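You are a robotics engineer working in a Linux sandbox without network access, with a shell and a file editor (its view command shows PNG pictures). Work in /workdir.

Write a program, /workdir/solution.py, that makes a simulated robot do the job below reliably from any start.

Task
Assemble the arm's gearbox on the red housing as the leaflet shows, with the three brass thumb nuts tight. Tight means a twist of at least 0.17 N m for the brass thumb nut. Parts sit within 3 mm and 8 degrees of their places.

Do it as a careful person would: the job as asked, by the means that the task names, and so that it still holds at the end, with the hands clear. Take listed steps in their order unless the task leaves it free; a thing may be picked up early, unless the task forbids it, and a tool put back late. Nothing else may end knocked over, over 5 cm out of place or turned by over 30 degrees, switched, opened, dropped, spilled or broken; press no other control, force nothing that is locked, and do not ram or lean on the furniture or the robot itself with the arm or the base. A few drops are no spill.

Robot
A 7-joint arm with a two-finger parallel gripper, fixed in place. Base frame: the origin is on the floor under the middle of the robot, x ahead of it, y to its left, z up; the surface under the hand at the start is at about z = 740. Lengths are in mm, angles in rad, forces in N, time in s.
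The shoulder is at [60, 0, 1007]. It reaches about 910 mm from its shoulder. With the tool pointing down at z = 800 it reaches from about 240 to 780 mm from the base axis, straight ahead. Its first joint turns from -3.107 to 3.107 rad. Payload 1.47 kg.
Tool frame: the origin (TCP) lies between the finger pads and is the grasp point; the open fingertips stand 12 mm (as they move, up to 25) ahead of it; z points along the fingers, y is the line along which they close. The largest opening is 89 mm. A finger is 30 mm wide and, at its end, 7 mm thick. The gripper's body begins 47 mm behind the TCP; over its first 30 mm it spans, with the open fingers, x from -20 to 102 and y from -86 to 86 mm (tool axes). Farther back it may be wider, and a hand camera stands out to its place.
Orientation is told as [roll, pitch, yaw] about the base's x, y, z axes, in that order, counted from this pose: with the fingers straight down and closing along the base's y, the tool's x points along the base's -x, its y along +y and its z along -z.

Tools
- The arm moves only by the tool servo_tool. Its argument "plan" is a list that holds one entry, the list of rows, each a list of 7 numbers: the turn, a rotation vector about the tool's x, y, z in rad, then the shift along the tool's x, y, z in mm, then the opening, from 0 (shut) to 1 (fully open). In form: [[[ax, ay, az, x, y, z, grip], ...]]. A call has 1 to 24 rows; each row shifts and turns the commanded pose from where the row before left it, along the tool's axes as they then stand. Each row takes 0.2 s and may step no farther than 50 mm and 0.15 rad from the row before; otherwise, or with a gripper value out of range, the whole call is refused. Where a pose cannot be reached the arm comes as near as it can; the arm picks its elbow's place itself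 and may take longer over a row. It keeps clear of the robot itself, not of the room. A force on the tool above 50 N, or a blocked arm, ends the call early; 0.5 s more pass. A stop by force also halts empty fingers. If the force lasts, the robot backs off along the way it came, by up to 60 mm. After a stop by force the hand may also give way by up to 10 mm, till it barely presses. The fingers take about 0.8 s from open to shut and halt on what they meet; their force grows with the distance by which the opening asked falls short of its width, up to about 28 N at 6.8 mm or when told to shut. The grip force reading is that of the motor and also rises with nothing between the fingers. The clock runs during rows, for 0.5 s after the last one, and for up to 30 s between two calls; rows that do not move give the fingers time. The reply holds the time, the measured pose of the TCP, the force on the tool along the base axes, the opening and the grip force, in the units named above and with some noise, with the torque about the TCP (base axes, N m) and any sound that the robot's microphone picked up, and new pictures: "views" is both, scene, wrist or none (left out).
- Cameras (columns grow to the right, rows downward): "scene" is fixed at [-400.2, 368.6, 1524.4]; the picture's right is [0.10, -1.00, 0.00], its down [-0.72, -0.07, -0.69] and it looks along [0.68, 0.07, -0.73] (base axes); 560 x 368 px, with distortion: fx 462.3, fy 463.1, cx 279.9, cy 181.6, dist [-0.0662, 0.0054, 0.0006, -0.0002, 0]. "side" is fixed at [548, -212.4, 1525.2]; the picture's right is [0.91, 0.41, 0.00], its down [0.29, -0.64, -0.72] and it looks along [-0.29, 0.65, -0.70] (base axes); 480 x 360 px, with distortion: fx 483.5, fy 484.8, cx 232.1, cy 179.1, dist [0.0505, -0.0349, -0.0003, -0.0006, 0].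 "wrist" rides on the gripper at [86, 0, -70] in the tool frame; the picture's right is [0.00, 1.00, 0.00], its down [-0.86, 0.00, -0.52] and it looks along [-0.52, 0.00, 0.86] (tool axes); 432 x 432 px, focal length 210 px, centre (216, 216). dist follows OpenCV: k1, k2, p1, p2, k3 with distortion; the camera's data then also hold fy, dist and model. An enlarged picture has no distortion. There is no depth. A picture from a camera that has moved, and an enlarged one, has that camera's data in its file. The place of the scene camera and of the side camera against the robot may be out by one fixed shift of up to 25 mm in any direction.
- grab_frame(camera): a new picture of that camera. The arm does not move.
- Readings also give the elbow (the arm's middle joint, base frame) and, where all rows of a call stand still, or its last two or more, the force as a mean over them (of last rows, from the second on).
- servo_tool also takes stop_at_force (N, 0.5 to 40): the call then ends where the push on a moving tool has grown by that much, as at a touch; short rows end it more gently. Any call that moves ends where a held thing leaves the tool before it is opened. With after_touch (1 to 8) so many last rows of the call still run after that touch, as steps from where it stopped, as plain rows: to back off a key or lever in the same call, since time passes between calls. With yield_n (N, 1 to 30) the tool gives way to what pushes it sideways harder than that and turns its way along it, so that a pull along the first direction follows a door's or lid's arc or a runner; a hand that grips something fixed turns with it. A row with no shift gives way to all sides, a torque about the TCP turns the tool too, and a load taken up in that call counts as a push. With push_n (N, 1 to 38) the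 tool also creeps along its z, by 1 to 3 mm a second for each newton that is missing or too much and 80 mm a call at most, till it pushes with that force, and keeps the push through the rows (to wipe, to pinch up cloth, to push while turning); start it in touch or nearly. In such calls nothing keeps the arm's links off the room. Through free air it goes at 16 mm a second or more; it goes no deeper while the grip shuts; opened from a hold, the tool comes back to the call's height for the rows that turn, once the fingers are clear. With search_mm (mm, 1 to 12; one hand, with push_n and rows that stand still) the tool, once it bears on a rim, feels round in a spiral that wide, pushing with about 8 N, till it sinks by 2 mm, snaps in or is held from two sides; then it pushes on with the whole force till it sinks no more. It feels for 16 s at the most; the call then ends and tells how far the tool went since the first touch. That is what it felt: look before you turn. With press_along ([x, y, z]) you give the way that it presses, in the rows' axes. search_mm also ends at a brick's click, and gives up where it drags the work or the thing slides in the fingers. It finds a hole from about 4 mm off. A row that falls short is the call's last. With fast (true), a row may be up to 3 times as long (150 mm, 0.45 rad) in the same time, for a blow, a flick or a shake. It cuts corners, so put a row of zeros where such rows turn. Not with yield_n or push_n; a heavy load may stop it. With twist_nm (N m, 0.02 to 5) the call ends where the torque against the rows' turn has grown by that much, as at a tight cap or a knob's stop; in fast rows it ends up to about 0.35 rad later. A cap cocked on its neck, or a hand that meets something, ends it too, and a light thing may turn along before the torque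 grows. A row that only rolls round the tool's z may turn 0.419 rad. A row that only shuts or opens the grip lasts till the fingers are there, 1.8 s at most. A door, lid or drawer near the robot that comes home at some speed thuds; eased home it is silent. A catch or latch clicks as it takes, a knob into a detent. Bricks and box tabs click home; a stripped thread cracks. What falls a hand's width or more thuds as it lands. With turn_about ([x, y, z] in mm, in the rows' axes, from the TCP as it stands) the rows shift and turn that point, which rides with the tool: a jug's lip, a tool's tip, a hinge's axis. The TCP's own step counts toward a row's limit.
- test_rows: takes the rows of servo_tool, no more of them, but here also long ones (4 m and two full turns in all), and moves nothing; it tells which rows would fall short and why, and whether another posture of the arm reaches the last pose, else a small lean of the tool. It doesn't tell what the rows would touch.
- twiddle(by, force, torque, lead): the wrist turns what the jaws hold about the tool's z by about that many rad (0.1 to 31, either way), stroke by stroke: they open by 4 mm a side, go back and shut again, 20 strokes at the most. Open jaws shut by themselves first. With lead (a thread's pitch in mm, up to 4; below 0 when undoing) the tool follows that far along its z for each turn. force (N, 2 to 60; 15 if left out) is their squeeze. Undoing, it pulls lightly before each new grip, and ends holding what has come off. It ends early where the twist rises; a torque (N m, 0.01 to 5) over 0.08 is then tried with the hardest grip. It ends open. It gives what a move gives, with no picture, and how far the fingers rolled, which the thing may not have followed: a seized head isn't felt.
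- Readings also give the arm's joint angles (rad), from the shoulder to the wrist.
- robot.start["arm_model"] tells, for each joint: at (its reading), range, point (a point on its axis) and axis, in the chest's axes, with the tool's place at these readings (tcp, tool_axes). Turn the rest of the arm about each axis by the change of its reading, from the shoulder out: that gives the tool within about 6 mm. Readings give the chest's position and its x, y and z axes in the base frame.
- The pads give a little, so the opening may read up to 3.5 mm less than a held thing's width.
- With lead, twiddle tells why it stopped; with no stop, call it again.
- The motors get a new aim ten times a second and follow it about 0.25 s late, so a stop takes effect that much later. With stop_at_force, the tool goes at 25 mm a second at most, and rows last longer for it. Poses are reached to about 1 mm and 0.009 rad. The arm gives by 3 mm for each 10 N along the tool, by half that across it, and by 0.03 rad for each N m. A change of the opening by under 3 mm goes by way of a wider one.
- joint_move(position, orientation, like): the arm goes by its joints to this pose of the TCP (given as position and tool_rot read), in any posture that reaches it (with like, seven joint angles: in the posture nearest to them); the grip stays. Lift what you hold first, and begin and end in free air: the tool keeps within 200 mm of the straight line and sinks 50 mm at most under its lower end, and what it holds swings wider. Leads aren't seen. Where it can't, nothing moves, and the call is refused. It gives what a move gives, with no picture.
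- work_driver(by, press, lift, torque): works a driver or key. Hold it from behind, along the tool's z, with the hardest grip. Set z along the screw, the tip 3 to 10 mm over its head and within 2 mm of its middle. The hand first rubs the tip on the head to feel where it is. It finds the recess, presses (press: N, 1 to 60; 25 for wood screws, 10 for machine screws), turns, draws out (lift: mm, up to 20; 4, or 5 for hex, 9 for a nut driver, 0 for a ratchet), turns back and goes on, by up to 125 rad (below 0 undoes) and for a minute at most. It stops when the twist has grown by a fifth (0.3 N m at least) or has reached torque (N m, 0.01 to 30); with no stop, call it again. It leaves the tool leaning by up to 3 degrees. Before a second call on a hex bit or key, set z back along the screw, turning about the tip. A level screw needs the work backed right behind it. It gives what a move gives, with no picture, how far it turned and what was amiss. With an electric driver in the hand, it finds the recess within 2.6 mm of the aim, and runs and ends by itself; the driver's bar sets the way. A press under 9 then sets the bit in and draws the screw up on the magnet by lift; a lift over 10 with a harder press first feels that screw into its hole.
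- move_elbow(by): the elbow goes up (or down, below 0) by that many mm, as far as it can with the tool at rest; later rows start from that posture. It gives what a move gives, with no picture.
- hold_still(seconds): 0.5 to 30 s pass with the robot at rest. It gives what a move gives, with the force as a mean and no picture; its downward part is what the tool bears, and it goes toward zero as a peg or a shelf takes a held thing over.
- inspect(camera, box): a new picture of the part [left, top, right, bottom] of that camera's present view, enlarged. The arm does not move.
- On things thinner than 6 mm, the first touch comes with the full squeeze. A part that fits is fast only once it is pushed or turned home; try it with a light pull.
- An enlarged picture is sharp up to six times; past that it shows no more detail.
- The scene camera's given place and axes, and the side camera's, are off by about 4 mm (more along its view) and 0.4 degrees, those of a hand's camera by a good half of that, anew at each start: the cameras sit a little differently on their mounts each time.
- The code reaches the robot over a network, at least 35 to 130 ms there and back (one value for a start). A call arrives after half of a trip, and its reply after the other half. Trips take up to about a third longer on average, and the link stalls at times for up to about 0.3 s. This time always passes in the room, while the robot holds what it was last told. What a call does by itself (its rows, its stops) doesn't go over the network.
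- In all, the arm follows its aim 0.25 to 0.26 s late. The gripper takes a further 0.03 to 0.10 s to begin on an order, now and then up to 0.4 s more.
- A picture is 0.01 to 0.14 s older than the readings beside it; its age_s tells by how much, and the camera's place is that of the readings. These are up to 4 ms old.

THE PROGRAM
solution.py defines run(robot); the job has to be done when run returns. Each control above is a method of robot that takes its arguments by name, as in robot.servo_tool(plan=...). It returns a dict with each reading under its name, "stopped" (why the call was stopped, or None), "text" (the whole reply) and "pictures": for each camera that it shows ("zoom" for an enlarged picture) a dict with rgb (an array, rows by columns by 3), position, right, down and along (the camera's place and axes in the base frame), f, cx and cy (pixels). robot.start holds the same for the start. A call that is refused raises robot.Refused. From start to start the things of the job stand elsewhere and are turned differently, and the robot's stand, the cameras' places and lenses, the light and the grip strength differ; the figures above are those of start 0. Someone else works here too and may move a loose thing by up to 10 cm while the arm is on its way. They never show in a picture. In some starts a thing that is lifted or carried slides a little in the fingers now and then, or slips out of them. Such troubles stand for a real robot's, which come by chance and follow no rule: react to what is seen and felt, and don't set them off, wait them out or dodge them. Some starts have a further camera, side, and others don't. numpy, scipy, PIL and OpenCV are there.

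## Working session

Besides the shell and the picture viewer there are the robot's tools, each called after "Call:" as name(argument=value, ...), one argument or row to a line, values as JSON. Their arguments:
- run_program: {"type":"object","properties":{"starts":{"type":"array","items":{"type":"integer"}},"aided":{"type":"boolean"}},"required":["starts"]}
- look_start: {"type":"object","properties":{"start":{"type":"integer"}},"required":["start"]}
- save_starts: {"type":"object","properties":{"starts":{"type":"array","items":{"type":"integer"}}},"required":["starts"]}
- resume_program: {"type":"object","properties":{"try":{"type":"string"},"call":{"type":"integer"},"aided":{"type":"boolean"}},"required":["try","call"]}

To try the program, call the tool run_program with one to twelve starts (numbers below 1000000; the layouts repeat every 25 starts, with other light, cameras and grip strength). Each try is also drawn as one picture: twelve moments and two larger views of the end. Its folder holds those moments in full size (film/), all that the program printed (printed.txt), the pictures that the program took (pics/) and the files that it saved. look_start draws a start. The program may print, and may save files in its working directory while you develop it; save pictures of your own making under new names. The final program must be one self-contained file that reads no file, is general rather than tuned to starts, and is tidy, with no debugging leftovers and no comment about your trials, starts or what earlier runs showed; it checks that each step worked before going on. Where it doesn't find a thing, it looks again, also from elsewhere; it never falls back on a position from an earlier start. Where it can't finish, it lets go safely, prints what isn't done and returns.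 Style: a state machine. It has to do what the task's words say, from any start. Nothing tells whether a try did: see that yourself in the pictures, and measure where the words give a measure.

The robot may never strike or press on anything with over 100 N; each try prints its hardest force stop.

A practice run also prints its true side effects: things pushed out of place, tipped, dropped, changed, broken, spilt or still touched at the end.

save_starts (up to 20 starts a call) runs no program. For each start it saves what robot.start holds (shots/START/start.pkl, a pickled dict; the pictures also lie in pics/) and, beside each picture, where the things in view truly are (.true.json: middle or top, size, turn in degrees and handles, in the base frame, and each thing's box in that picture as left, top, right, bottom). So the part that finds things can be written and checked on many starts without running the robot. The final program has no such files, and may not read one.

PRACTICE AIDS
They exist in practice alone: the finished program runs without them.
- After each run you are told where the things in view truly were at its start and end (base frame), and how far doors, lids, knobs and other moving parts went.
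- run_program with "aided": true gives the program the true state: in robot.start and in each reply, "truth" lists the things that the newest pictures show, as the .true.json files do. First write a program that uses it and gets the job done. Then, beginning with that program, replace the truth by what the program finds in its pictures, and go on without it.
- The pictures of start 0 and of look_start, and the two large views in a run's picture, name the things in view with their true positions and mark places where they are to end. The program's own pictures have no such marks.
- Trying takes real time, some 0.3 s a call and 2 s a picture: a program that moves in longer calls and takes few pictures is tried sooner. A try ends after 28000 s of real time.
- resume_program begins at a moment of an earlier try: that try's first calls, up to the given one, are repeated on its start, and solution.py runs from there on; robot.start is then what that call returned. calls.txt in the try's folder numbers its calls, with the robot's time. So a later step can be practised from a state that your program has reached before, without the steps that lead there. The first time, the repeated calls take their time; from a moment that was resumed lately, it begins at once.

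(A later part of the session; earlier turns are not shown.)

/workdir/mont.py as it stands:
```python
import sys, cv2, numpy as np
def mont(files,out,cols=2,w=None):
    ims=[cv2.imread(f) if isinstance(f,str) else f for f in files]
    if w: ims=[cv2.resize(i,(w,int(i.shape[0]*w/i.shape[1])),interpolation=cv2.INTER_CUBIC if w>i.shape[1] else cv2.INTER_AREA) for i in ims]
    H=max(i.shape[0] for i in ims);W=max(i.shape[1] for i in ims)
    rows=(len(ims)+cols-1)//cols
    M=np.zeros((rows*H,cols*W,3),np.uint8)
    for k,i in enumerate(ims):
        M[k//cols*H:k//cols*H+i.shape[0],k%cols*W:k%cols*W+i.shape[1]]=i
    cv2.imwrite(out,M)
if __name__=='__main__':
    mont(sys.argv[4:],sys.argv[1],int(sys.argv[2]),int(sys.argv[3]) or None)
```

```bash
cd /workdir/dev && cat s2_vision.py s2b_parts.py
```

```text
# ---------------------------------------------------------------- pictures

class View:
    """A picture with its lens and the camera's place."""

    def __init__(self, picture, place=None, axes=None):
        self.image = picture["rgb"].astype(np.float32)
        self.focal = np.array([picture["f"], picture.get("fy", picture["f"])])
        self.centre = np.array([picture["cx"], picture["cy"]]) - 0.5
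        self.distortion = picture.get("dist", [0.0, 0.0])[:2]
        self.tool_place, self.tool_axes = place, axes
        self.eye = np.array(picture["position"], float)
        self.axes = np.array([picture["right"], picture["down"], picture["along"]], float).T

    def mounted(self, mount):
        """Places a hand camera's view from the tool's pose and the mount's six errors."""
        self.eye, self.axes = camera_pose(self.tool_place, self.tool_axes, mount)
        return self

    def pixels(self, points):
        local = (points - self.eye) @ self.axes
        flat = local[..., :2] / np.maximum(local[..., 2:], 1e-3)
        square = np.minimum((flat ** 2).sum(-1, keepdims=True), 2.0)
        k1, k2 = self.distortion
        return self.centre + self.focal * flat * (1 + k1 * square + k2 * square ** 2)

    def on_level(self, pixels, z):
        """Where the rays through these pixels meet the level z."""
        rays = at_height((pixels - self.centre) / self.focal, 1.0) @ self.axes.T
        return (self.eye + rays * ((z - self.eye[2]) / rays[..., 2])[..., None])[..., :2]

    def colours(self, points):
        """The colours seen at points in space; nan outside the picture."""
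        where = np.clip(self.pixels(points), -9, 9999).astype(np.float32)
        grid = where.reshape(-1, where.shape[-2], 2)
        found = cv2.remap(self.image, grid, None, cv2.INTER_LINEAR, borderValue=(np.nan,) * 3)
        return found.reshape(points.shape)

    def plan(self, middle, half, z, step):
        """The level z seen from straight above: the grid's places and their colours."""
        line = np.arange(-round(half / step), round(half / step) + 1) * step
        grid = np.stack(np.meshgrid(middle[0] + line, middle[1] + line), axis=-1)
        return grid, self.colours(at_height(grid, z))

    def edges(self, points, normals, reach, feature=None):
        """Along each normal, the place where the feature falls (or the colour changes) most
        steeply, and how steeply."""
        line, step = np.linspace(-reach, reach, 41, retstep=True)
        profile = self.colours(points[:, None] + line[:, None] * normals[:, None])
        values = feature(profile) if feature else np.sqrt(profile + 10) / 5
        slope = gaussian_filter1d(values, max(1.0, 0.12 / step), axis=1, order=1) / step
        fall = np.nan_to_num(-slope if feature else length(slope))
        best = np.clip(fall.argmax(axis=1), 1, 39)
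        before, peak, after = (fall[np.arange(len(best)), best + k] for k in (-1, 0, 1))
        fine = np.clip(0.5 * (before - after) / np.minimum(before - 2 * peak + after, -1e-9), -1, 1)
        return line[best] + step * fine, np.where(np.isfinite(profile).all(axis=(1, 2)), peak, 0.0)


def camera_pose(tool_place, axes, mount):
    return (tool_place + axes @ (CAMERA_PLACE + mount[:3]),
            axes @ CAMERA_AXES @ Rotation.from_rotvec(mount[3:]).as_matrix())


def redness(colour):
    r, g, b = np.moveaxis(colour, -1, 0)
    return np.clip((r - 1.4 * g - 0.6 * np.abs(g - b)) / (r + 25), 0, 1)


def greenness(colour):
    r, g, b = np.moveaxis(colour, -1, 0)
    return np.minimum(g - r, 2.5 * (g - b)) / (g + 15)


def greyness(colour):
    return colour.min(axis=-1) / (colour.max(axis=-1) + 10)


def steel_on_red(colour):
    return np.clip((colour[..., 1] / (colour[..., 0] + 8) - 0.4) / 0.3, 0, 1)


def ring(radius, z, count=60, middle=(0.0, 0.0)):
    """Points of a level circle and their outward normals."""
    way = unit(np.arange(count) * TURN / count)
    return at_height(middle + radius * way, z), at_height(way, 0.0)


def contrast(view, points, normals, width):
    """How much the colour changes across each edge, from 0 to 1."""
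    sides = [np.log(view.colours(points + sign * width * normals) + 25) for sign in (1, -1)]
    change = np.nan_to_num(length(sides[0] - sides[1]))
    return change / (change + 0.3)


def band_mean(values, inner, outer, step):
    """The mean of a plan's values over an annulus round every place."""
    line = np.arange(-np.ceil(outer / step), np.ceil(outer / step) + 1) * step
    distance = np.hypot(*np.meshgrid(line, line))
    kernel = ((distance >= inner) & (distance <= outer)).astype(np.float32)
    return cv2.filter2D(np.nan_to_num(values).astype(np.float32), -1, kernel / kernel.sum(),
                        borderType=cv2.BORDER_CONSTANT)


# ---------------------------------------------------------------- the housing

@dataclass
class Housing:
    middle: np.ndarray
    top: float
    angle: float = 0.0

    @property
    def table(self):
        return self.top - PLATE_HEIGHT

    @property
    def pins(self):
        return self.middle + PIN_CIRCLE * unit(self.angle + PIN_ANGLES)

    @property
    def studs(self):
        return self.middle + STUD_CIRCLE * unit(self.angle + STUD_ANGLES)

    def hides(self, eye, point):
        """Whether the plate, or what stands on it, lies between the eye and a point below it."""
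        shares = (self.top + np.array([[0.0], [15.0], [30.0]]) - point[2]) / (eye[2] - point[2])
        return length((point + shares * (eye - point))[:, :2] - self.middle).min() < PLATE_RADIUS - 3


def spot_plate(view, around, half):
    """The likeliest place of the red plate in a view, and how well it fits (up to 1)."""
    grid, colour = view.plan(around, half, TABLE_GUESS + PLATE_HEIGHT, 3.0)
    red = (np.nan_to_num(redness(colour)) > 0.25).astype(np.float32)
    score = band_mean(red, 0, PLATE_RADIUS, 3.0) - band_mean(red, PLATE_RADIUS + 3, PLATE_RADIUS + 25, 3.0)
    best = np.unravel_index(score.argmax(), score.shape)
    return grid[best], float(score[best])


def rim_pixels(view, housing, reach):
    """Pixels on the plate's upper edge, where that edge is its outline."""
    points, normals = ring(PLATE_RADIUS, housing.top, 90, housing.middle)
    shift, strength = view.edges(points, normals, reach, lambda c: c[..., 0] - c[..., 1])
    good = (((points - view.eye) * normals).sum(axis=1) > 5) & (strength > 0.3 * np.percentile(strength, 70))
    return view.pixels(points + shift[:, None] * normals)[good & (strength > 5)]


def pin_pixel(view, place, z):
    """The pixel in the middle of a pin's bright end, or None where it is not seen alone."""
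    for _ in range(3):
        grid, colour = view.plan(place, 4.6, z, 0.2)
        weight = steel_on_red(colour) * (length(grid - place) < 4.6)
        area = weight.sum() * 0.04
        if not area > 5:
            return None
        place = (grid * weight[..., None]).sum(axis=(0, 1)) / weight.sum()
    return view.pixels(at_height(place, z)) if 18 < area < 38 else None


def housing_angle(views, housing):
    """The housing's turn, from the seven pins and then from the three studs."""
    def seen(angles, radius, z, feature):
        points = at_height(housing.middle + radius * unit(angles), housing.top + z)
        return sum(np.nan_to_num(feature(view.colours(points))).sum(axis=1) for view in views)

    trials = np.radians(np.arange(0, 360 / 7, 0.25))
    score = sum(seen(trials[:, None] + PIN_ANGLES, PIN_CIRCLE + d, PIN_TOP - 1, steel_on_red) for d in (-2, 0, 2))
    trials = trials[gaussian_filter1d(score, 6, mode="wrap").argmax()] + PIN_ANGLES
    score = sum(seen(trials[:, None] + STUD_ANGLES, STUD_CIRCLE, z, greyness) for z in range(26, 41, 2))
    return trials[score.argmax()]


def calibrate(views, housing):
    """Fits the housing's pose and the camera's mount to several views of the bare housing."""
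    def model(x):
        return Housing(x[:2], x[2], x[3]), x[4:]

    def misfit(x):
        housing, mount = model(x)
        errors = [mount[:3] / 30, mount[3:] / 0.1, [(housing.table - TABLE_GUESS) / 10]]
        for view, rim, pins in observed:
            view.mounted(mount)
            errors.append(0.5 * (length(view.on_level(rim, housing.top) - housing.middle) - PLATE_RADIUS + 0.2))
            errors += [view.on_level(pixel, housing.top + PIN_TOP - 1) - housing.pins[k] for k, pixel in pins]
        return np.concatenate(errors)

    x = np.r_[housing.middle, housing.top, np.zeros(7)]
    for stage, reach in enumerate((10, 4, 2, 1.5)):
        housing, mount = model(x)
        views = [view.mounted(mount) for view in views]
        if stage == 2:
            x[3] = housing.angle = housing_angle(views, housing)
        observed = []
        for view in views:
            pins = [(k, pin_pixel(view, pin, housing.top + PIN_TOP - 1))
                    for k, pin in enumerate(housing.pins) if stage >= 2]
            observed.append((view, rim_pixels(view, housing, reach), [p for p in pins if p[1] is not None]))
        fit = least_squares(misfit, x, loss="soft_l1", f_scale=0.2, x_scale=[1, 1, 1, 0.01, 1, 1, 1, 0.01, 0.01, 0.01])
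        x = fit.x
    pins_seen = sum(len(pins) for _, _, pins in observed)
    if pins_seen < 3 * len(views) or np.median(np.abs(fit.fun)) > 0.25:
        raise Setback("the pictures do not fit the housing")
    return model(x)


def shaft_flat(view, housing):
    """The direction in which the flat of the drive shaft faces, and the misfit of its outline."""
    points, normals = ring(3.6, housing.top + SHAFT_TOP - 0.7, 120, housing.middle)
    shift, _ = view.edges(points, normals, 1.8, steel_on_red)
    outline = points[:, :2] + shift[:, None] * normals[:, :2] - housing.middle

    def misfit(x):
        local = outline - x[:2]
        return np.maximum(length(local) - 4.0, local @ unit(x[2]) - 3.0) - x[3]

    fits = [least_squares(misfit, [0, 0, angle, 0], loss="soft_l1", f_scale=0.05)
            for angle in np.arange(8) * TURN / 8]
    best = min(fits, key=lambda fit: fit.cost)
    return best.x[2], float(np.abs(best.fun).mean())


def mat_direction(view, housing):
    """The direction from the robot across the green mat."""
    grid, colour = view.plan(housing.middle, 330, housing.table, 3.0)
    green = (np.nan_to_num(greenness(colour)) > 0.12).astype(np.uint8)
    offsets = (grid - housing.middle)[cv2.morphologyEx(green, cv2.MORPH_OPEN, np.ones((3, 3), np.uint8)) > 0]
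    if len(offsets) < 3000:
        return azimuth(housing.middle)
    trials = azimuth(housing.middle) + np.radians(np.arange(-44, 45))
    return trials[np.ptp(np.percentile(offsets @ unit(trials).T, [1.5, 98.5], axis=0), axis=0).argmin()]


class Leaflet(namedtuple("Leaflet", "foot facing half_width")):
    """The middle of its lower edge, and the direction from its front to its back."""

    def gap(self, points):
        back, side, rise = np.moveaxis((points - self.foot) @ about_z(self.facing), -1, 0)
        return np.maximum.reduce([LEAFLET_SLOPE * rise - back, np.abs(side) - self.half_width, rise - LEAFLET_HEIGHT])


def find_leaflet(view, housing, outward):
    """Fits the leaflet's lower edge and sides to a view. Where it does not fit, the leaflet is
    taken to fill the whole space behind the mat."""
    across, up = np.linspace(-0.95, 0.95, 12) * LEAFLET_HALF_WIDTH, np.linspace(5, 90, 6)
    slant = np.array([LEAFLET_SLOPE, 0, 1])
    points = np.array([[0, y, 0] for y in across]
                      + [[0, y, 0] + z * slant for y in (-LEAFLET_HALF_WIDTH, LEAFLET_HALF_WIDTH) for z in up])
    normals = np.array([[1, 0, 0]] * 12 + [[0, 1, 0]] * 12)
    places = np.stack(np.meshgrid(np.arange(130, 290, 3.0), np.arange(-130, 131, 4.0), 0), axis=-1).reshape(-1, 3)
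    feet = at_height(housing.middle, housing.table) + places @ about_z(outward).T
    facings = outward + np.radians(np.arange(-14, 14.1, 1.0))
    scores = np.array([contrast(view, feet[:, None] + points @ about_z(facing).T, normals @ about_z(facing).T, 4.0)
                       .mean(axis=1) for facing in facings])
    facing, foot = np.unravel_index(scores.argmax(), scores.shape)
    print("leaflet", places[foot], np.degrees(facings[facing] - outward), scores.max())
    if scores.max() < 0.3:
        return Leaflet(at_height(housing.middle + 150 * unit(outward), housing.table), outward, 280.0)
    return Leaflet(feet[foot], facings[facing], LEAFLET_HALF_WIDTH)


# ---------------------------------------------------------------- the parts

def hoop(radius, z, middle=(0.0, 0.0)):
    return ring(radius, z, int(np.clip(4 * radius, 24, 90)), middle)


def outline(xy, z):
    """Points and normals of a closed level curve."""
    along = np.roll(xy, -1, axis=0) - np.roll(xy, 1, axis=0)
    return at_height(xy, z), at_height(along[:, ::-1] * [1, -1] / length(along)[:, None], 0.0)


def d_hole():
    points, normals = ring(4.7, 11.8, 48, (-ECCENTRICITY, 0.0))
    flat = points[:, 0] > 0.7
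    points[flat, 0], normals[flat] = 0.7, (1, 0, 0)
    return points, normals


def disc_lobes():
    angles = np.arange(120) * TURN / 120
    return outline((38 + 3 * np.cos(6 * angles) - 0.25 * np.cos(12 * angles))[:, None] * unit(angles), 8.0)


def brassiness(colour):
    r, g, b = np.moveaxis(colour, -1, 0)
    yellow = np.clip(4 * (g - b) / (r + 20), 0, 1) * (r > g)
    return np.maximum(yellow, np.clip((np.minimum(r, g) - 170) / 30, 0, 1))


def blueness(colour):
    r, g, b = np.moveaxis(colour, -1, 0)
    return np.clip(0.5 + 6 * (b - np.maximum(r, g)) / (b + 15), 0, 1)


def paleness(colour):
    return np.clip((greyness(colour) - 0.55) / 0.12, 0, 1) * np.clip(colour.min(axis=-1) / 40 - 1.5, 0, 1)


def dullness(colour):
    r, g, b = np.moveaxis(colour, -1, 0)
    return np.clip(2.5 - 10 * np.ptp(colour, axis=-1) / (g + 25), 0, 1) * (g - r < 0.15 * g + 2)


@dataclass(frozen=True, eq=False)
class Kind:
    """A kind of part. Heights count from its underside, angles from its marked direction."""
    name: str
    radius: float
    height: float
    waist: float          # the diameter that the fingers hold
    tips: float           # the height of the fingertips on it
    circles: tuple        # (radius, height) of its centred edges
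    face: tuple           # (inner radius, outer radius, height) of an even face ...
    tint: object          # ... and the test for that face's colour
    marks: tuple = ()     # edges that tell its turn
    period: float = 0.0   # the turn after which it looks the same; 0 for a round part


SIXTHS = unit(np.arange(6) * TURN / 6)
CAM = Kind("cam", 10, 12, 20, 3, ((9.5, 11.8),), (6, 9, 12), brassiness, (d_hole(),), TURN)
BEARING = Kind("bearing", 15, 12, 30, 3, ((11.6, 12), (13.8, 12)), (12.2, 13.2, 12), blueness)
DISC = Kind("disc", 41, 18, 40, 9.5, ((15.5, 18),), (16, 22, 18), blueness,
            (disc_lobes(), *(hoop(6.2, 8, 27 * way) for way in SIXTHS)), TURN / 6)
ROLLER = Kind("roller", 8, 20, 16, 10, ((8, 19), (3.2, 19)), (4.5, 7, 20), paleness)
FLANGE = Kind("flange", 33, 48, 28, 30, ((32.5, 21), (5.3, 48)), (17, 31, 21), paleness,
              tuple(hoop(0.9, 21, 27 * way) for way in SIXTHS), TURN / 6)
COVER = Kind("cover", 70, 17, 44, 6.5, ((54, 5), (39.7, 5), (21.5, 17), (15, 17)), (41, 52, 5), dullness,
             tuple(hoop(3.6, 5, STUD_CIRCLE * way) for way in SIXTHS[::2]), TURN / 3)
NUT = Kind("nut", 12, 14, 24, 4.5, ((11.35, 14), (3.9, 14)), (4.5, 10.5, 14), brassiness)
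KINDS = (CAM, BEARING, DISC, ROLLER, FLANGE, COVER, NUT)


@dataclass(eq=False)
class Part:
    kind: Kind
    place: np.ndarray
    turn: float = 0.0
    quality: float = 0.0

    @property
    def top(self):
        return self.place + self.kind.height * UP

    def placed(self, contours):
        """The points and normals of these edges where the part stands."""
        points, normals = (np.concatenate(side) for side in zip(*contours))
        return self.place + points @ about_z(self.turn).T, normals @ about_z(self.turn).T


def edge_field(colour):
    """The direction of a plan's edges as a doubled angle, of size 1 where the edge is clear."""
    shade = np.log(colour + 25)
    field = (np.nan_to_num(np.gradient(shade, axis=1) + 1j * np.gradient(shade, axis=0)) ** 2).sum(axis=-1)
    return field / (np.abs(field) + 0.012)


def roundness(field, radius, step):
    """For every place of a plan, how well its edges follow a circle round it (up to 1)."""
    line = np.arange(-np.ceil(radius / step) - 2, np.ceil(radius / step) + 3) * step
    offset = line + 1j * line[:, None]
    weight = np.exp(-0.5 * ((np.abs(offset) - radius) / (0.5 * step)) ** 2)
    kernel = weight / weight.sum() * np.exp(2j * np.angle(offset))
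    return sum(cv2.filter2D(side(field).astype(np.float32), -1, side(kernel).astype(np.float32),
                            borderType=cv2.BORDER_CONSTANT) for side in (np.real, np.imag))


def spot_parts(view, kind, middle, half, level, step):
    """The likeliest places of a kind of part that stands on this level, the best first."""
    inner, outer, face = kind.face
    plans = {z: view.plan(middle, half + kind.radius, level + z, step) for z in {face, *(z for _, z in kind.circles)}}
    fields = {z: edge_field(plans[z][1]) for z in {z for _, z in kind.circles}}
    score = np.mean([roundness(fields[z], radius, step) for radius, z in kind.circles], axis=0)
    grid, colour = plans[face]
    score *= band_mean(kind.tint(colour), inner, outer, step) * (np.abs(grid - middle).max(axis=-1) < half)
    peaks = (score > 0.2) & (score == cv2.dilate(score, np.ones((int(12 / step),) * 2, np.uint8)))
    return [Part(kind, at_height(grid[peaks][k], level), 0.0, float(score[peaks][k]))
            for k in np.argsort(-score[peaks])[:8]]


def find_turn(view, part, trials):
    """The one of these turns at which the part's marks show best."""
    edges = [Part(part.kind, part.place, turn).placed(part.kind.marks) for turn in trials]
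    points, normals = (np.stack(side) for side in zip(*edges))
    return trials[contrast(view, points, normals, 0.8).mean(axis=1).argmax()]


def fit_edges(view, part, contours, reach, shown=None):
    """Shifts and turns the part till these edges lie on the picture's. Each edge may look a
    little wider or narrower than it is. The quality is the share of points that agree."""
    points, normals = part.placed(contours)
    group = np.repeat(np.eye(len(contours)), [len(c[0]) for c in contours], axis=0)
    shift, strength = view.edges(points, normals, reach)
    arm = points - part.place
    rates = np.c_[normals[:, :2], arm[:, 0] * normals[:, 1] - arm[:, 1] * normals[:, 0], group]
    wanted = np.ones(len(points), bool) if shown is None else shown(points)
    trust = wanted * strength / (strength + 0.2)
    pixel = length(part.place - view.eye) / view.focal[0]
    scatter = 0.2 + 0.25 * pixel
    prior = np.diag(np.r_[0.01, 0.01, 1.0, np.full(len(contours), 0.3)])
    weight = trust
    for spread in scatter * np.array([4, 3, 2, 1.5, 1, 1, 1]):
        x = np.linalg.solve(rates.T @ (rates * weight[:, None]) + prior, rates.T @ (weight * shift))
        weight = trust / (1 + ((shift - rates @ x) / spread) ** 2) ** 2
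    agree = (np.abs(shift - rates @ x) < 1.5 * scatter) & (np.abs(group @ x[3:]) < 0.8) & (strength > 0.08)
    fitted = Part(part.kind, part.place + at_height(x[:2], 0.0), part.turn + x[2],
                  float(agree[wanted].sum() / max(wanted.sum(), 1)))
    fitted.bias = x[3:]
    return fitted


def measure_part(view, part, shown=None, leeway=None):
    """The part's exact place and turn, from a guess that is good to about 2 mm.
    With `leeway`, its turn is known to that much."""
    kind = part.kind
    contours = [hoop(radius, z) for radius, z in kind.circles]
    part = fit_edges(view, part, contours, 1.1 if kind is BEARING else 2.0, shown)
    if kind.marks:
        span = kind.period / 2 if leeway is None else leeway
        part.turn = find_turn(view, part, part.turn + np.arange(-span, span, kind.period / 120))
        contours += kind.marks
    for reach in (1.1, 1.0):
        part = fit_edges(view, part, contours, reach, shown)
    return part


def find_part(view, kind, around, half, shown=None):
    """The best fitting part of this kind near a place, on that place's level; or None."""
    spots = spot_parts(view, kind, around[:2], half, around[2], 0.5)[:3]
    parts = [(spot.quality, measure_part(view, spot, shown)) for spot in spots]
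    parts = [(score * part.quality, part) for score, part in parts if part.quality > 0.55]
    return max(parts, key=lambda pair: pair[0])[1] if parts else None


def loose_parts(view, middle, half, housing):
    """All parts that stand on the table in a view."""
    parts = []
    for kind in KINDS:
        for spot in spot_parts(view, kind, middle, half, housing.table, 0.9):
            if spot.quality > 0.33 and not housing.hides(view.eye, spot.top):
                part = measure_part(view, spot)
                part.quality *= spot.quality
                parts.append(part)
    return [part for part in parts if part.quality > (0.3 if part.kind in (BEARING, COVER) else 0.45)]


def sift(parts):
    """Keeps one sighting of each place: a large part before a small one, else the clearest."""
    kept = []
    for part in sorted(parts, key=lambda part: (part.kind.radius < 30, -part.quality)):
        if all(length(part.place - other.place) > 0.75 * part.kind.radius + 0.9 * other.kind.radius
               or other.kind is COVER and cover_gap(other, part.place) > 5 for other in kept):
            kept.append(part)
    return kept


def cover_gap(cover, point):
    """How far a point lies outside the cover's ring and lugs."""
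    lugs = cover.place[:2] + STUD_CIRCLE * unit(cover.turn + np.arange(3) * TURN / 3)
    return min(length(point[:2] - cover.place[:2]) - 54, length(point[:2] - lugs).min() - 9)
```

```bash
cd /workdir/dev && cat s3_plan.py data.py; ls /workdir /workdir/runs; nproc
```

```text
# ---------------------------------------------------------------- where the hand may go

PAD_HALF_WIDTH = 15.5
HEADINGS = np.array(sorted(np.arange(-56, 57) * 0.05, key=abs))


def camera_at(eye, heading, lean=0.0):
    """The pose that puts the hand camera at `eye`."""
    return Pose(eye - tool_axes(heading, lean) @ CAMERA_PLACE, heading, lean)


def overhead_pose(target, height):
    """A pose that shows the target clear of the fingers, from as nearly above it as the arm allows."""
    heading = azimuth(target)
    out = length(target[:2] - SHOULDER)
    for shift in sorted(range(-400, 401, 10), key=abs):
        eye = at_height(SHOULDER + (out + shift) * unit(heading), target[2] + height)
        for lean in np.clip(0.3 - np.arctan2(shift, height) + np.array([0.0, 0.15]), 0.0, 0.9):
            pose = camera_at(eye, heading, lean)
            if pose.reach_margin() > 0:
                return pose
    raise Setback("no pose shows that place")


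def way_up(pose, floor):
    """Poses that lead from this one up to the level `floor`, drawn inward where the arm is short."""
    if pose.place[2] > floor - 2:
        return []
    top = pose.at(floor)
    if top.reach_margin() > 0 or length(pose.place[:2] - SHOULDER) < 500:
        return [top]
    inward = at_height(-unit(azimuth(pose.place)), 0.0)
    return [pose.at(min(floor, pose.place[2] + 50)), top.shifted((2 - 1.1 * top.reach_margin()) * inward)]


def hand_points(narrow, wide):
    """Points all over the hand, in the tool's axes, while its opening stays between two widths."""
    inner, outer = narrow / 2, wide / 2
    fingers = [(-16, 16, inner, outer + 7, -15, 25, 4), (-8, 8, inner, outer + 14, -15, 17, 4),
               (-14, 14, inner, outer + 16, -47, -15, 6), (-8, 8, inner, outer + 24, -47, -20, 6),
               (-8, 8, inner, outer + 52, -80, -28, 8)]
    body = [(-23, 33, 0, 54, -75, -46, 8), (-31, 36, 0, 54, -110, -75, 10), (-39, 39, 0, 54, -190, -110, 16),
            (-50, 50, 0, 50, -280, -190, 25), (-58, -30, 0, 24, -122, -79, 8),
            (74, 113, 0, 15, -101, -63, 8), (33, 80, 0, 7, -125, -86, 8)]
    clouds = []
    for *limits, spacing in fingers + body:
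        lines = [np.linspace(a, b, 1 + int(np.ceil((b - a) / spacing))) for a, b in zip(limits[::2], limits[1::2])]
        grid = np.stack(np.meshgrid(*lines), axis=-1).reshape(-1, 3)
        clouds.append(grid[(grid == limits[::2]).sum(axis=1) + (grid == limits[1::2]).sum(axis=1) >= 2 - (spacing > 6) * (grid[:, 2] == limits[5])])
    half = np.concatenate(clouds)
    return np.concatenate([half, half * [1, -1, 1]])


def underside(part):
    """Points under a part, as far out as it reaches."""
    radii = np.linspace(part.kind.radius, 0, 2 + int(part.kind.radius / 7))
    if part.kind is COVER:
        return part.placed([ring(radius, 0.0, 48) for radius in radii if radius < 57]
                           + [ring(9, 0.0, 8, STUD_CIRCLE * way) for way in SIXTHS[::2]])[0]
    return part.placed([ring(radius, 0.0, 8 + int(radius)) for radius in radii])[0]


def part_columns(part):
    """Upright cylinders (x, y, radius, top) that hold the part."""
    kind, (x, y, z) = part.kind, part.place
    hub = [(x, y, kind.waist / 2, z + kind.height)]
    if kind is COVER:
        lugs = part.place[:2] + STUD_CIRCLE * unit(part.turn + np.arange(3) * TURN / 3)
        return hub + [(x, y, 54, z + 5)] + [(*lug, 9, z + 5) for lug in lugs]
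    return hub + [(x, y, kind.radius, z + kind.face[2])] * (kind is FLANGE) + [(x, y, kind.radius, z + 8)] * (kind is DISC)


class Room:
    """What the hand has to keep clear of: the table, the housing, the leaflet and the parts."""

    def __init__(self, housing, leaflet, parts):
        self.housing, self.leaflet = housing, leaflet
        top = housing.top
        corners = housing.middle + (FOOT_HALF_SIDE - 8) * np.sqrt(2) * unit(housing.angle + (np.arange(4) + 0.5) * TURN / 4)
        self.columns = np.array(
            [(*housing.middle, PLATE_RADIUS, top), (*housing.middle, 4, top + SHAFT_TOP)]
            + [(*corner, 10, housing.table + 8) for corner in corners]
            + [(*pin, 3, top + PIN_TOP) for pin in housing.pins]
            + [(*stud, radius, top + z) for stud in housing.studs for radius, z in ((5.8, POST_TOP), (3, STUD_TOP))]
            + [column for part in parts for column in part_columns(part)])

    def clearance(self, pose, hand, focus):
        """The least gap between the hand and the room, when it works at the place `focus`."""
        points = pose.place + hand @ pose.axes.T
        columns = self.columns[length(self.columns[:, :2] - focus[:2]) < 230 + self.columns[:, 2]]
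        gaps = [self.leaflet.gap(points).min() - 5, points[hand[:, 2] < -15, 2].min() - self.housing.table - 5]
        low = points[points[:, 2] < columns[:, 3].max(initial=0) + 15][:, None]
        beside = length(low[..., :2] - columns[:, :2]) - columns[:, 2]
        return min(*gaps, np.maximum(beside, low[..., 2] - columns[:, 3]).min(initial=15))

    def headroom(self, pose, load):
        """The lowest level of the TCP, over this pose's place, at which the load's points pass everything."""
        points = pose.place * [1, 1, 0] + load @ pose.axes.T
        columns = self.columns[length(self.columns[:, :2] - pose.place[:2]) < 200 + self.columns[:, 2]]
        over = length(points[:, None, :2] - columns[:, :2]) < columns[:, 2] + 7
        level = max(pose.place[2], np.where(over, columns[:, 3] + 5 - points[:, 2:], 0).max(initial=0))
        while self.leaflet.gap(points + level * UP).min() < 4:
            level += 10
        return level

    def route(self, start, goal, load, cruise):
        """Poses that lead from start to goal at the level `cruise`, and higher only where they must."""
        span = length(goal.place[:2] - start.place[:2])
        shares = np.linspace(0, 1, 3 + int(max(span / 7, abs(goal.heading - start.heading) / 0.1)))
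        turned = np.clip(shares * max(span, 1.0) / max(span - 130, 0.4 * span, 1.0), 0, 1)
        line = [Pose(at_height((start.place + s * (goal.place - start.place))[:2], cruise),
                     start.heading + t * (goal.heading - start.heading), start.lean) for s, t in zip(shares, turned)]
        needs = [self.headroom(pose, load) for pose in line]
        way, level = [], start.place[2]
        for k, pose in enumerate(line[:-1]):
            if needs[k + 1] > level + 0.5:
                way += [pose.at(level)] * (k > 0)
                level = max(needs[k:k + 9])
                way.append(pose.at(level))
            elif turned[k] == 1 > turned[k - 1]:
                way.append(pose.at(level))
        return way + [goal.at(max(level, goal.place[2]))] + [goal] * bool(level > goal.place[2] + 0.5)

    def free_radius(self, place):
        return (length(self.columns[:, :2] - place[:2]) - self.columns[:, 2]).min()


@dataclass
class Grasp:
    pose: Pose
    opening: float
    aside: float

    @property
    def square(self):
        """Whether the part will sit on the tool's axis, as the assembly needs it."""
        return self.pose.lean == 0 and self.aside == 0


def grasp_pose(part, heading, lean, aside):
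    """The pose in which the part's axis crosses the pads' ends, `aside` from their middle."""
    kind = part.kind
    lowest = kind.tips if lean == 0 or kind.radius > 30 else 2.0
    rise = lowest + PAD_HALF_WIDTH * abs(np.sin(lean)) + aside * np.sin(lean)
    return Pose(part.place + rise * UP - tool_axes(heading, lean) @ [aside, 0, fingertip(kind.waist)], heading, lean)


def plan_grasp(part, room, styles=None):
    """The best way to grip a part: square if possible, else off the pads' middle or leaning."""
    if styles is None:
        styles = [(0.0, aside) for aside in (0.0, 5.0, -5.0, 9.0, -9.0)]
        styles += [(lean, -np.sign(lean) * min(12.0, PAD_HALF_WIDTH - 2.5 / np.sin(abs(lean))))
                   for lean in (0.17, -0.17, 0.25, -0.25, 0.35, -0.35, 0.5, 0.65, 0.8, 0.95)]
    for lean, aside in styles:
        for spare in (16.0, 9.0):
            opening = part.kind.waist + spare
            hand = hand_points(part.kind.waist, opening)
            best, best_merit = None, -np.inf
            for turn in HEADINGS[np.round(HEADINGS * 20) % 2 == 0]:
                pose = grasp_pose(part, azimuth(part.place) + turn, lean, aside)
                if 12 - 2 * abs(turn) > best_merit and min(pose.reach_margin(), pose.shifted(50 * UP).reach_margin()) > 0:
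                    gap = room.clearance(pose, hand, part.place)
                    if gap > 2.5 and min(gap, 12) - 2 * abs(turn) > best_merit:
                        best, best_merit = pose, min(gap, 12) - 2 * abs(turn)
            if best is not None:
                return Grasp(best, opening, aside)
    return None


def plan_rest(part, room, outward, style):
    """A free place on the mat where a part held in this style can be set down and gripped squarely."""
    housing = room.housing
    places = [at_height(housing.middle, housing.table) + about_z(outward) @ [a, b, 0]
              for a in range(-130, 71, 20) for b in range(-260, 261, 20)]
    for margin in (35, 20, 8):
        roomy = [place for place in places if room.free_radius(place) > part.kind.radius + margin
                 and length(place[:2] - housing.middle) > 125 and 300 < length(place[:2] - SHOULDER) < 640]
        for place in sorted(roomy, key=lambda place: length(place - part.place))[:40]:
            resting = Part(part.kind, place, part.turn)
            grasp = plan_grasp(resting, room, [style])
            if grasp and plan_grasp(resting, room, [(0.0, 0.0)]):
                return resting, grasp
    return None, None
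import pickle,glob,sys,numpy as np,cv2
sys.path.insert(0,'/workdir')
from mont import mont
from sol import *
from lib0 import Rof
np.set_printoptions(precision=2,suppress=True,linewidth=200)
KN=('cam','bearing','disc','roller','flange','cover','nut')
def mkview(e):
    p=dict(list(e['reply']['pictures'].values())[0]); p['rgb']=cv2.imdecode(p['rgb'],1)
    v=View(p,np.array(e['state']['position']),Rof(e['state']['tool_rot'])).mounted(e['mount']); v.e=e; return v
def loadrun(d):
    D=pickle.load(open(d+'/log.pkl','rb')); x=D['extra'] or {}; T={}
    for e in D['log']:
        for t in e['reply'].get('truth',[]):
            if t['name'].split()[-1] in KN: T[(t['name'].split()[-1],tuple(t['centre']))]=t
    h=Housing(x['middle'],x['top'],x['angle']) if 'middle' in x else None
    return D['log'],x,h,T
def views(log,pred): return [mkview(e) for e in log if e['reply'].get('pictures') and pred(e['tag'])]
def bgr(v): return np.nan_to_num(v.image if hasattr(v,'image') else v).astype('u1')[...,::-1].copy()
RUNS=sorted(glob.glob('/workdir/runs/00[67]_*'))
/workdir:
dev
mont.py
pics
runs
shots
solution.py
start0

/workdir/runs:
002_start0
003_start0
004_start0
005_start0
006_start25
006_start26
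006_start27
006_start28
006_start29
006_start30
007_start10
007_start31
007_start32
007_start33
007_start34
007_start36
008_start31
009_start25
009_start26
009_start29
009_start30
010_start25
010_start26
010_start29
010_start30
2
```

View /workdir/start0/pics/000_scene.png

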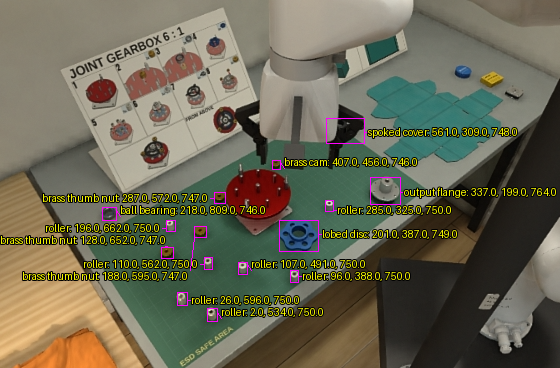

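```bash
cd /workdir && ls pics dev shots runs/010_start29 runs/010_start29/film; cat runs/010_start29/printed.txt | head -50; tail -25 runs/010_start29/trace.txt | cut -c1-330
```

```text
dev:
an1.py
an2.py
an3.py
an4.py
an5.py
an6.py
an7.py
build.py
cal_cam.npy
cal_mix.npy
cal_tool.npy
d1.py
d2.py
data.py
devwrap.py
e1.py
e2.py
e3.py
kin.py
lib0.py
s1_core.py
s2_vision.py
s2b_parts.py
s3_plan.py
s4_job.py
sol.py
t1.py
t2.py
t3.py
t4.py
tr.sh
v1.py
v2.py
v3.py
v4.py
v5.py
v6.py
vis0.py

pics:

runs/010_start29:
calls.txt
film
film.png
log.pkl
pics
printed.txt
solution.py
trace.txt

runs/010_start29/film:
00_0s.png
01_20s.png
02_42s.png
03_68s.png
04_86s.png
05_104s.png
06_127s.png
07_157s.png
08_185s.png
09_223s.png
10_268s.png
11_309s.png

shots:
0
1
10
11
2
3
4
5
6
7
8
9
slip look_for_lost cam [146. 446. 794.] housing dist 126.0
slip look_for_lost roller [182. 490. 879.] housing dist 86.0
FAIL look_for_lost roller GiveUp('lost')
178 inspect {'camera': 'wrist', 'box': [178, 199, 250, 271]} grip roller
## hover roller Grasp(pose=Pose(place=array([101.36, 484.63, 774.05]), heading=np.float64(1.4856492596288933), lean=0.0), opening=32.0, aside=0.0) [ 0.73 -0.89  0.  ] 0.9285714285714286
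179 293.0 servo 10 {'stop_at_force': 8} p[102.2, 484.0, 774.9] r[-0.002, 0.0, -1.658] F[-0.3, 0.1, 0.4] T[-0.01, 0.03, -0.01] w31.7/0.1 j3=0.374 j7=0.175 
180 294.1 servo 1  p[102.7, 484.8, 775.2] r[-0.002, 0.002, -1.651] F[-1.2, 0.4, -0.4] T[0.03, 0.01, 0.03] w16.0/28.6 j3=0.375 j7=0.166 mean force: [0.19, 0.09, 0.03]
181 inspect {'camera': 'wrist', 'box': [177, 230, 249, 302]} grip roller
## held [-0.7   0.51 -0.  ] -0.0 0.87 16.0
182 295.9 servo 5  p[101.3, 484.2, 799.0] r[-0.002, 0.002, -1.651] F[0.0, -0.4, 0.6] T[-0.01, -0.02, -0.05] w16.0/27.8 j3=0.4 j7=0.141 
==== carry roller
183 301.4 servo 24  p[173.3, 489.4, 879.7] r[0.002, 0.003, 3.089] F[0.8, -0.1, -0.4] T[-0.02, 0.01, 0.02] w9.9/1.7 j3=0.106 j7=1.421 heard: thud
184 302.5 servo 6  p[182.0, 489.9, 878.7] r[0.002, 0.003, 3.088] F[0.9, -1.2, -0.1] T[0.02, 0.06, 0.0] w0.1/22.8 j3=0.103 j7=1.407 stopped in row 3: the held thing left the tool; the commanded pose is now the measured one
## roller: it slipped out of the fingers
==== look_for_lost roller
185 303.7 servo 3  p[179.4, 490.7, 883.1] r[0.002, 0.003, 3.091] F[0.7, 0.3, 0.8] T[0.01, 0.0, -0.01] w0.1/22.3 j3=0.106 j7=1.408 mean force: [-0.03, -0.05, -0.03]
186 305.2 servo 1  p[179.5, 490.7, 883.0] r[0.002, 0.003, 3.091] F[0.3, 0.2, 0.7] T[-0.02, -0.01, 0.03] w88.8/0.0 j3=0.106 j7=1.408 mean force: [0.03, -0.21, 0.02]
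187 308.6 servo 14  p[167.0, 430.4, 937.5] r[0.002, 0.305, -1.815] F[0.1, 0.0, 0.7] T[-0.02, -0.02, 0.0] w88.8/0.0 j3=0.073 j7=-0.021 
188 inspect {'camera': 'wrist', 'box': [100, 36, 329, 265]} look_for_lost roller
## look_for_lost roller Traceback (most recent call last):
  File "solution.py", line 1284, in run
    state=job.advance(state)
  File "solution.py", line 920, in advance
    return state()
  File "solution.py", line 1099, in look_for_lost
    raise GiveUp("lost")
<run_path>.GiveUp: lost
```

```bash
cd /workdir && tail -32 runs/010_start25/trace.txt | cut -c1-420
```

```text
## cover: the hand ended 8 mm from its aim
==== back_off cover
271 487.4 servo 1  p[261.8, 481.9, 882.2] r[-0.005, -0.044, -2.514] F[0.5, 0.1, -0.2] T[0.0, -0.01, -0.02] w55.8/0.0 j3=0.724 j7=0.721 mean force: [-0.04, 0.09, -0.07]
272 488.9 servo 4  p[262.6, 482.3, 924.0] r[0.002, -0.042, -2.513] F[-0.1, 0.2, 0.8] T[0.0, 0.0, 0.0] w55.8/0.1 j3=0.742 j7=0.695 
==== choose cover
==== survey cover
273 491.7 servo 11  p[353.5, 174.3, 941.1] r[0.0, 0.302, -2.602] F[0.1, -0.8, 0.8] T[0.03, -0.01, -0.01] w55.8/0.1 j3=0.244 j7=-0.183 
274 inspect {'camera': 'wrist', 'box': [102, 30, 333, 261]} survey cover
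275 496.1 servo 8  p[495.7, 315.9, 937.7] r[-0.002, 0.302, -2.519] F[0.2, -0.3, -0.7] T[-0.01, -0.03, -0.02] w55.8/0.1 j3=0.403 j7=0.04 
276 inspect {'camera': 'wrist', 'box': [102, 31, 334, 263]} survey cover
277 500.3 servo 7  p[375.3, 433.6, 936.8] r[0.002, 0.302, -2.199] F[0.1, 0.4, -0.7] T[0.01, -0.02, -0.01] w55.8/0.1 j3=0.555 j7=0.051 
278 inspect {'camera': 'wrist', 'box': [99, 33, 331, 265]} survey cover
279 504.4 servo 8  p[245.1, 563.3, 935.8] r[0.002, 0.295, -1.887] F[0.3, -0.3, 0.4] T[0.01, -0.04, 0.0] w55.8/0.1 j3=0.651 j7=0.192 
280 505.9 joint  {'position': [245.1, 563.3, 935.8], 'orientation': [0.002, 0.295, -1.887], 'like': [1.253763639963749, 0.302, 0.0, 1.916, 0.0, 0.702, -0.0003212602964606237]} p[245.3, 563.3, 935.9] r[0.002, 0.293, -1.885] F[-0.5, 0.4, -0.4] T[-0.02, -0.03, 0.01] w55.8/0.1 j3=0.04 j7=0.009 
281 inspect {'camera': 'wrist', 'box': [97, 27, 334, 264]} survey cover
282 510.1 servo 7  p[120.4, 689.8, 936.0] r[0.0, 0.299, -1.665] F[0.3, -0.3, 0.1] T[0.03, 0.0, 0.0] w55.8/0.1 j3=0.138 j7=0.066 
283 inspect {'camera': 'wrist', 'box': [100, 28, 336, 264]} survey cover
284 514.0 servo 8  p[-4.1, 547.0, 935.7] r[-0.002, 0.3, -1.454] F[-0.1, -0.3, -0.7] T[-0.03, 0.0, -0.01] w55.8/0.1 j3=0.281 j7=0.033 
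285 inspect {'camera': 'wrist', 'box': [99, 30, 334, 265]} survey cover
286 517.9 servo 7  p[117.6, 414.3, 935.9] r[-0.003, 0.304, -1.709] F[-0.7, 0.0, -0.7] T[-0.01, -0.01, -0.01] w55.8/0.0 j3=0.082 j7=-0.042 
287 inspect {'camera': 'wrist', 'box': [101, 30, 335, 264]} survey cover
288 521.9 servo 7  p[237.6, 286.8, 937.1] r[-0.002, 0.299, -2.13] F[0.7, 0.6, 0.3] T[0.0, 0.01, 0.0] w55.8/0.1 j3=-0.044 j7=0.035 
289 inspect {'camera': 'wrist', 'box': [103, 31, 335, 263]} survey cover
## survey cover Traceback (most recent call last):
  File "solution.py", line 1284, in run
    state=job.advance(state)
  File "solution.py", line 920, in advance
    return state()
  File "solution.py", line 1066, in survey
    raise GiveUp("not found")
<run_path>.GiveUp: not found
```

```bash
cd /workdir && grep -n "====" runs/010_start25/trace.txt | tail -12; awk '/==== carry cover/,/back_off cover/' runs/010_start25/trace.txt | cut -c1-520; ls runs/010_start29/pics | tail -5; ls runs/010_start29/pics | wc -l
```

```text
383:==== carry flange
388:==== insert flange
391:==== release flange
396:==== choose cover
397:==== locate cover
401:==== grip cover
411:==== carry cover
416:==== insert cover
421:==== release cover
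425:==== back_off cover
428:==== choose cover
429:==== survey cover
==== carry cover
264 459.3 servo 24  p[344.5, 438.5, 869.8] r[-0.005, 0.002, -2.444] F[-0.5, 0.2, -1.6] T[0.0, 0.03, 0.0] w43.5/22.1 j3=0.721 j7=0.504 
265 461.7 servo 9  p[268.2, 481.4, 883.5] r[-0.005, 0.002, -2.444] F[0.1, -0.2, -1.9] T[-0.01, -0.02, -0.04] w43.5/22.1 j3=0.759 j7=0.672 
266 inspect {'camera': 'wrist', 'box': [66, 76, 375, 385]} carry cover
## held [ 0.02 -0.57  0.  ] -0.1 0.78 43.5
==== insert cover
267 464.5 servo 14 {'stop_at_force': 10} p[269.4, 481.7, 865.7] r[-0.002, 0.002, -2.447] F[-0.4, -0.2, -2.0] T[-0.01, -0.01, -0.05] w43.5/21.7 j3=0.737 j7=0.695 stopped in row 10: the force on the tool changed by as much as was asked; the commanded pose now lies on the row's line, as far along as the tool got
## insert cover True 38.4 [-0.4 -0.2 -2. ] [0.4  0.84]
268 482.8 servo 5 {'push_n': 15, 'search_mm': 4} p[267.3, 480.4, 849.3] r[0.007, -0.037, -2.52] F[5.7, -7.4, 10.4] T[-0.02, 0.02, -0.06] w43.0/21.0 j3=0.689 j7=0.761 mean force: [-0.14, -0.46, 6.59] | the tool went since the first touch: [-2.2, -1.4, -0.2]
## search 22.1 [ 5.7 -7.4 10.4] chest axes: [[1.0, 0.0, 0.0], [0.0, 1.0, 0.0003], [0.0, -0.0003, 1.0]]
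==== release cover
269 484.7 servo 1  p[267.3, 480.3, 849.2] r[0.007, -0.037, -2.52] F[0.4, 0.2, 0.0] T[0.01, -0.02, -0.01] w52.1/0.1 j3=0.689 j7=0.761 mean force: [-0.12, -0.12, -0.04]
270 486.3 servo 5  p[261.8, 482.0, 882.3] r[-0.005, -0.044, -2.514] F[0.3, 0.0, -0.1] T[-0.03, 0.0, -0.03] w52.1/0.1 j3=0.724 j7=0.721 
## cover: the hand ended 8 mm from its aim
==== back_off cover
209_zoom.png
212_zoom.json
212_zoom.png
220_zoom.json
220_zoom.png
132
```

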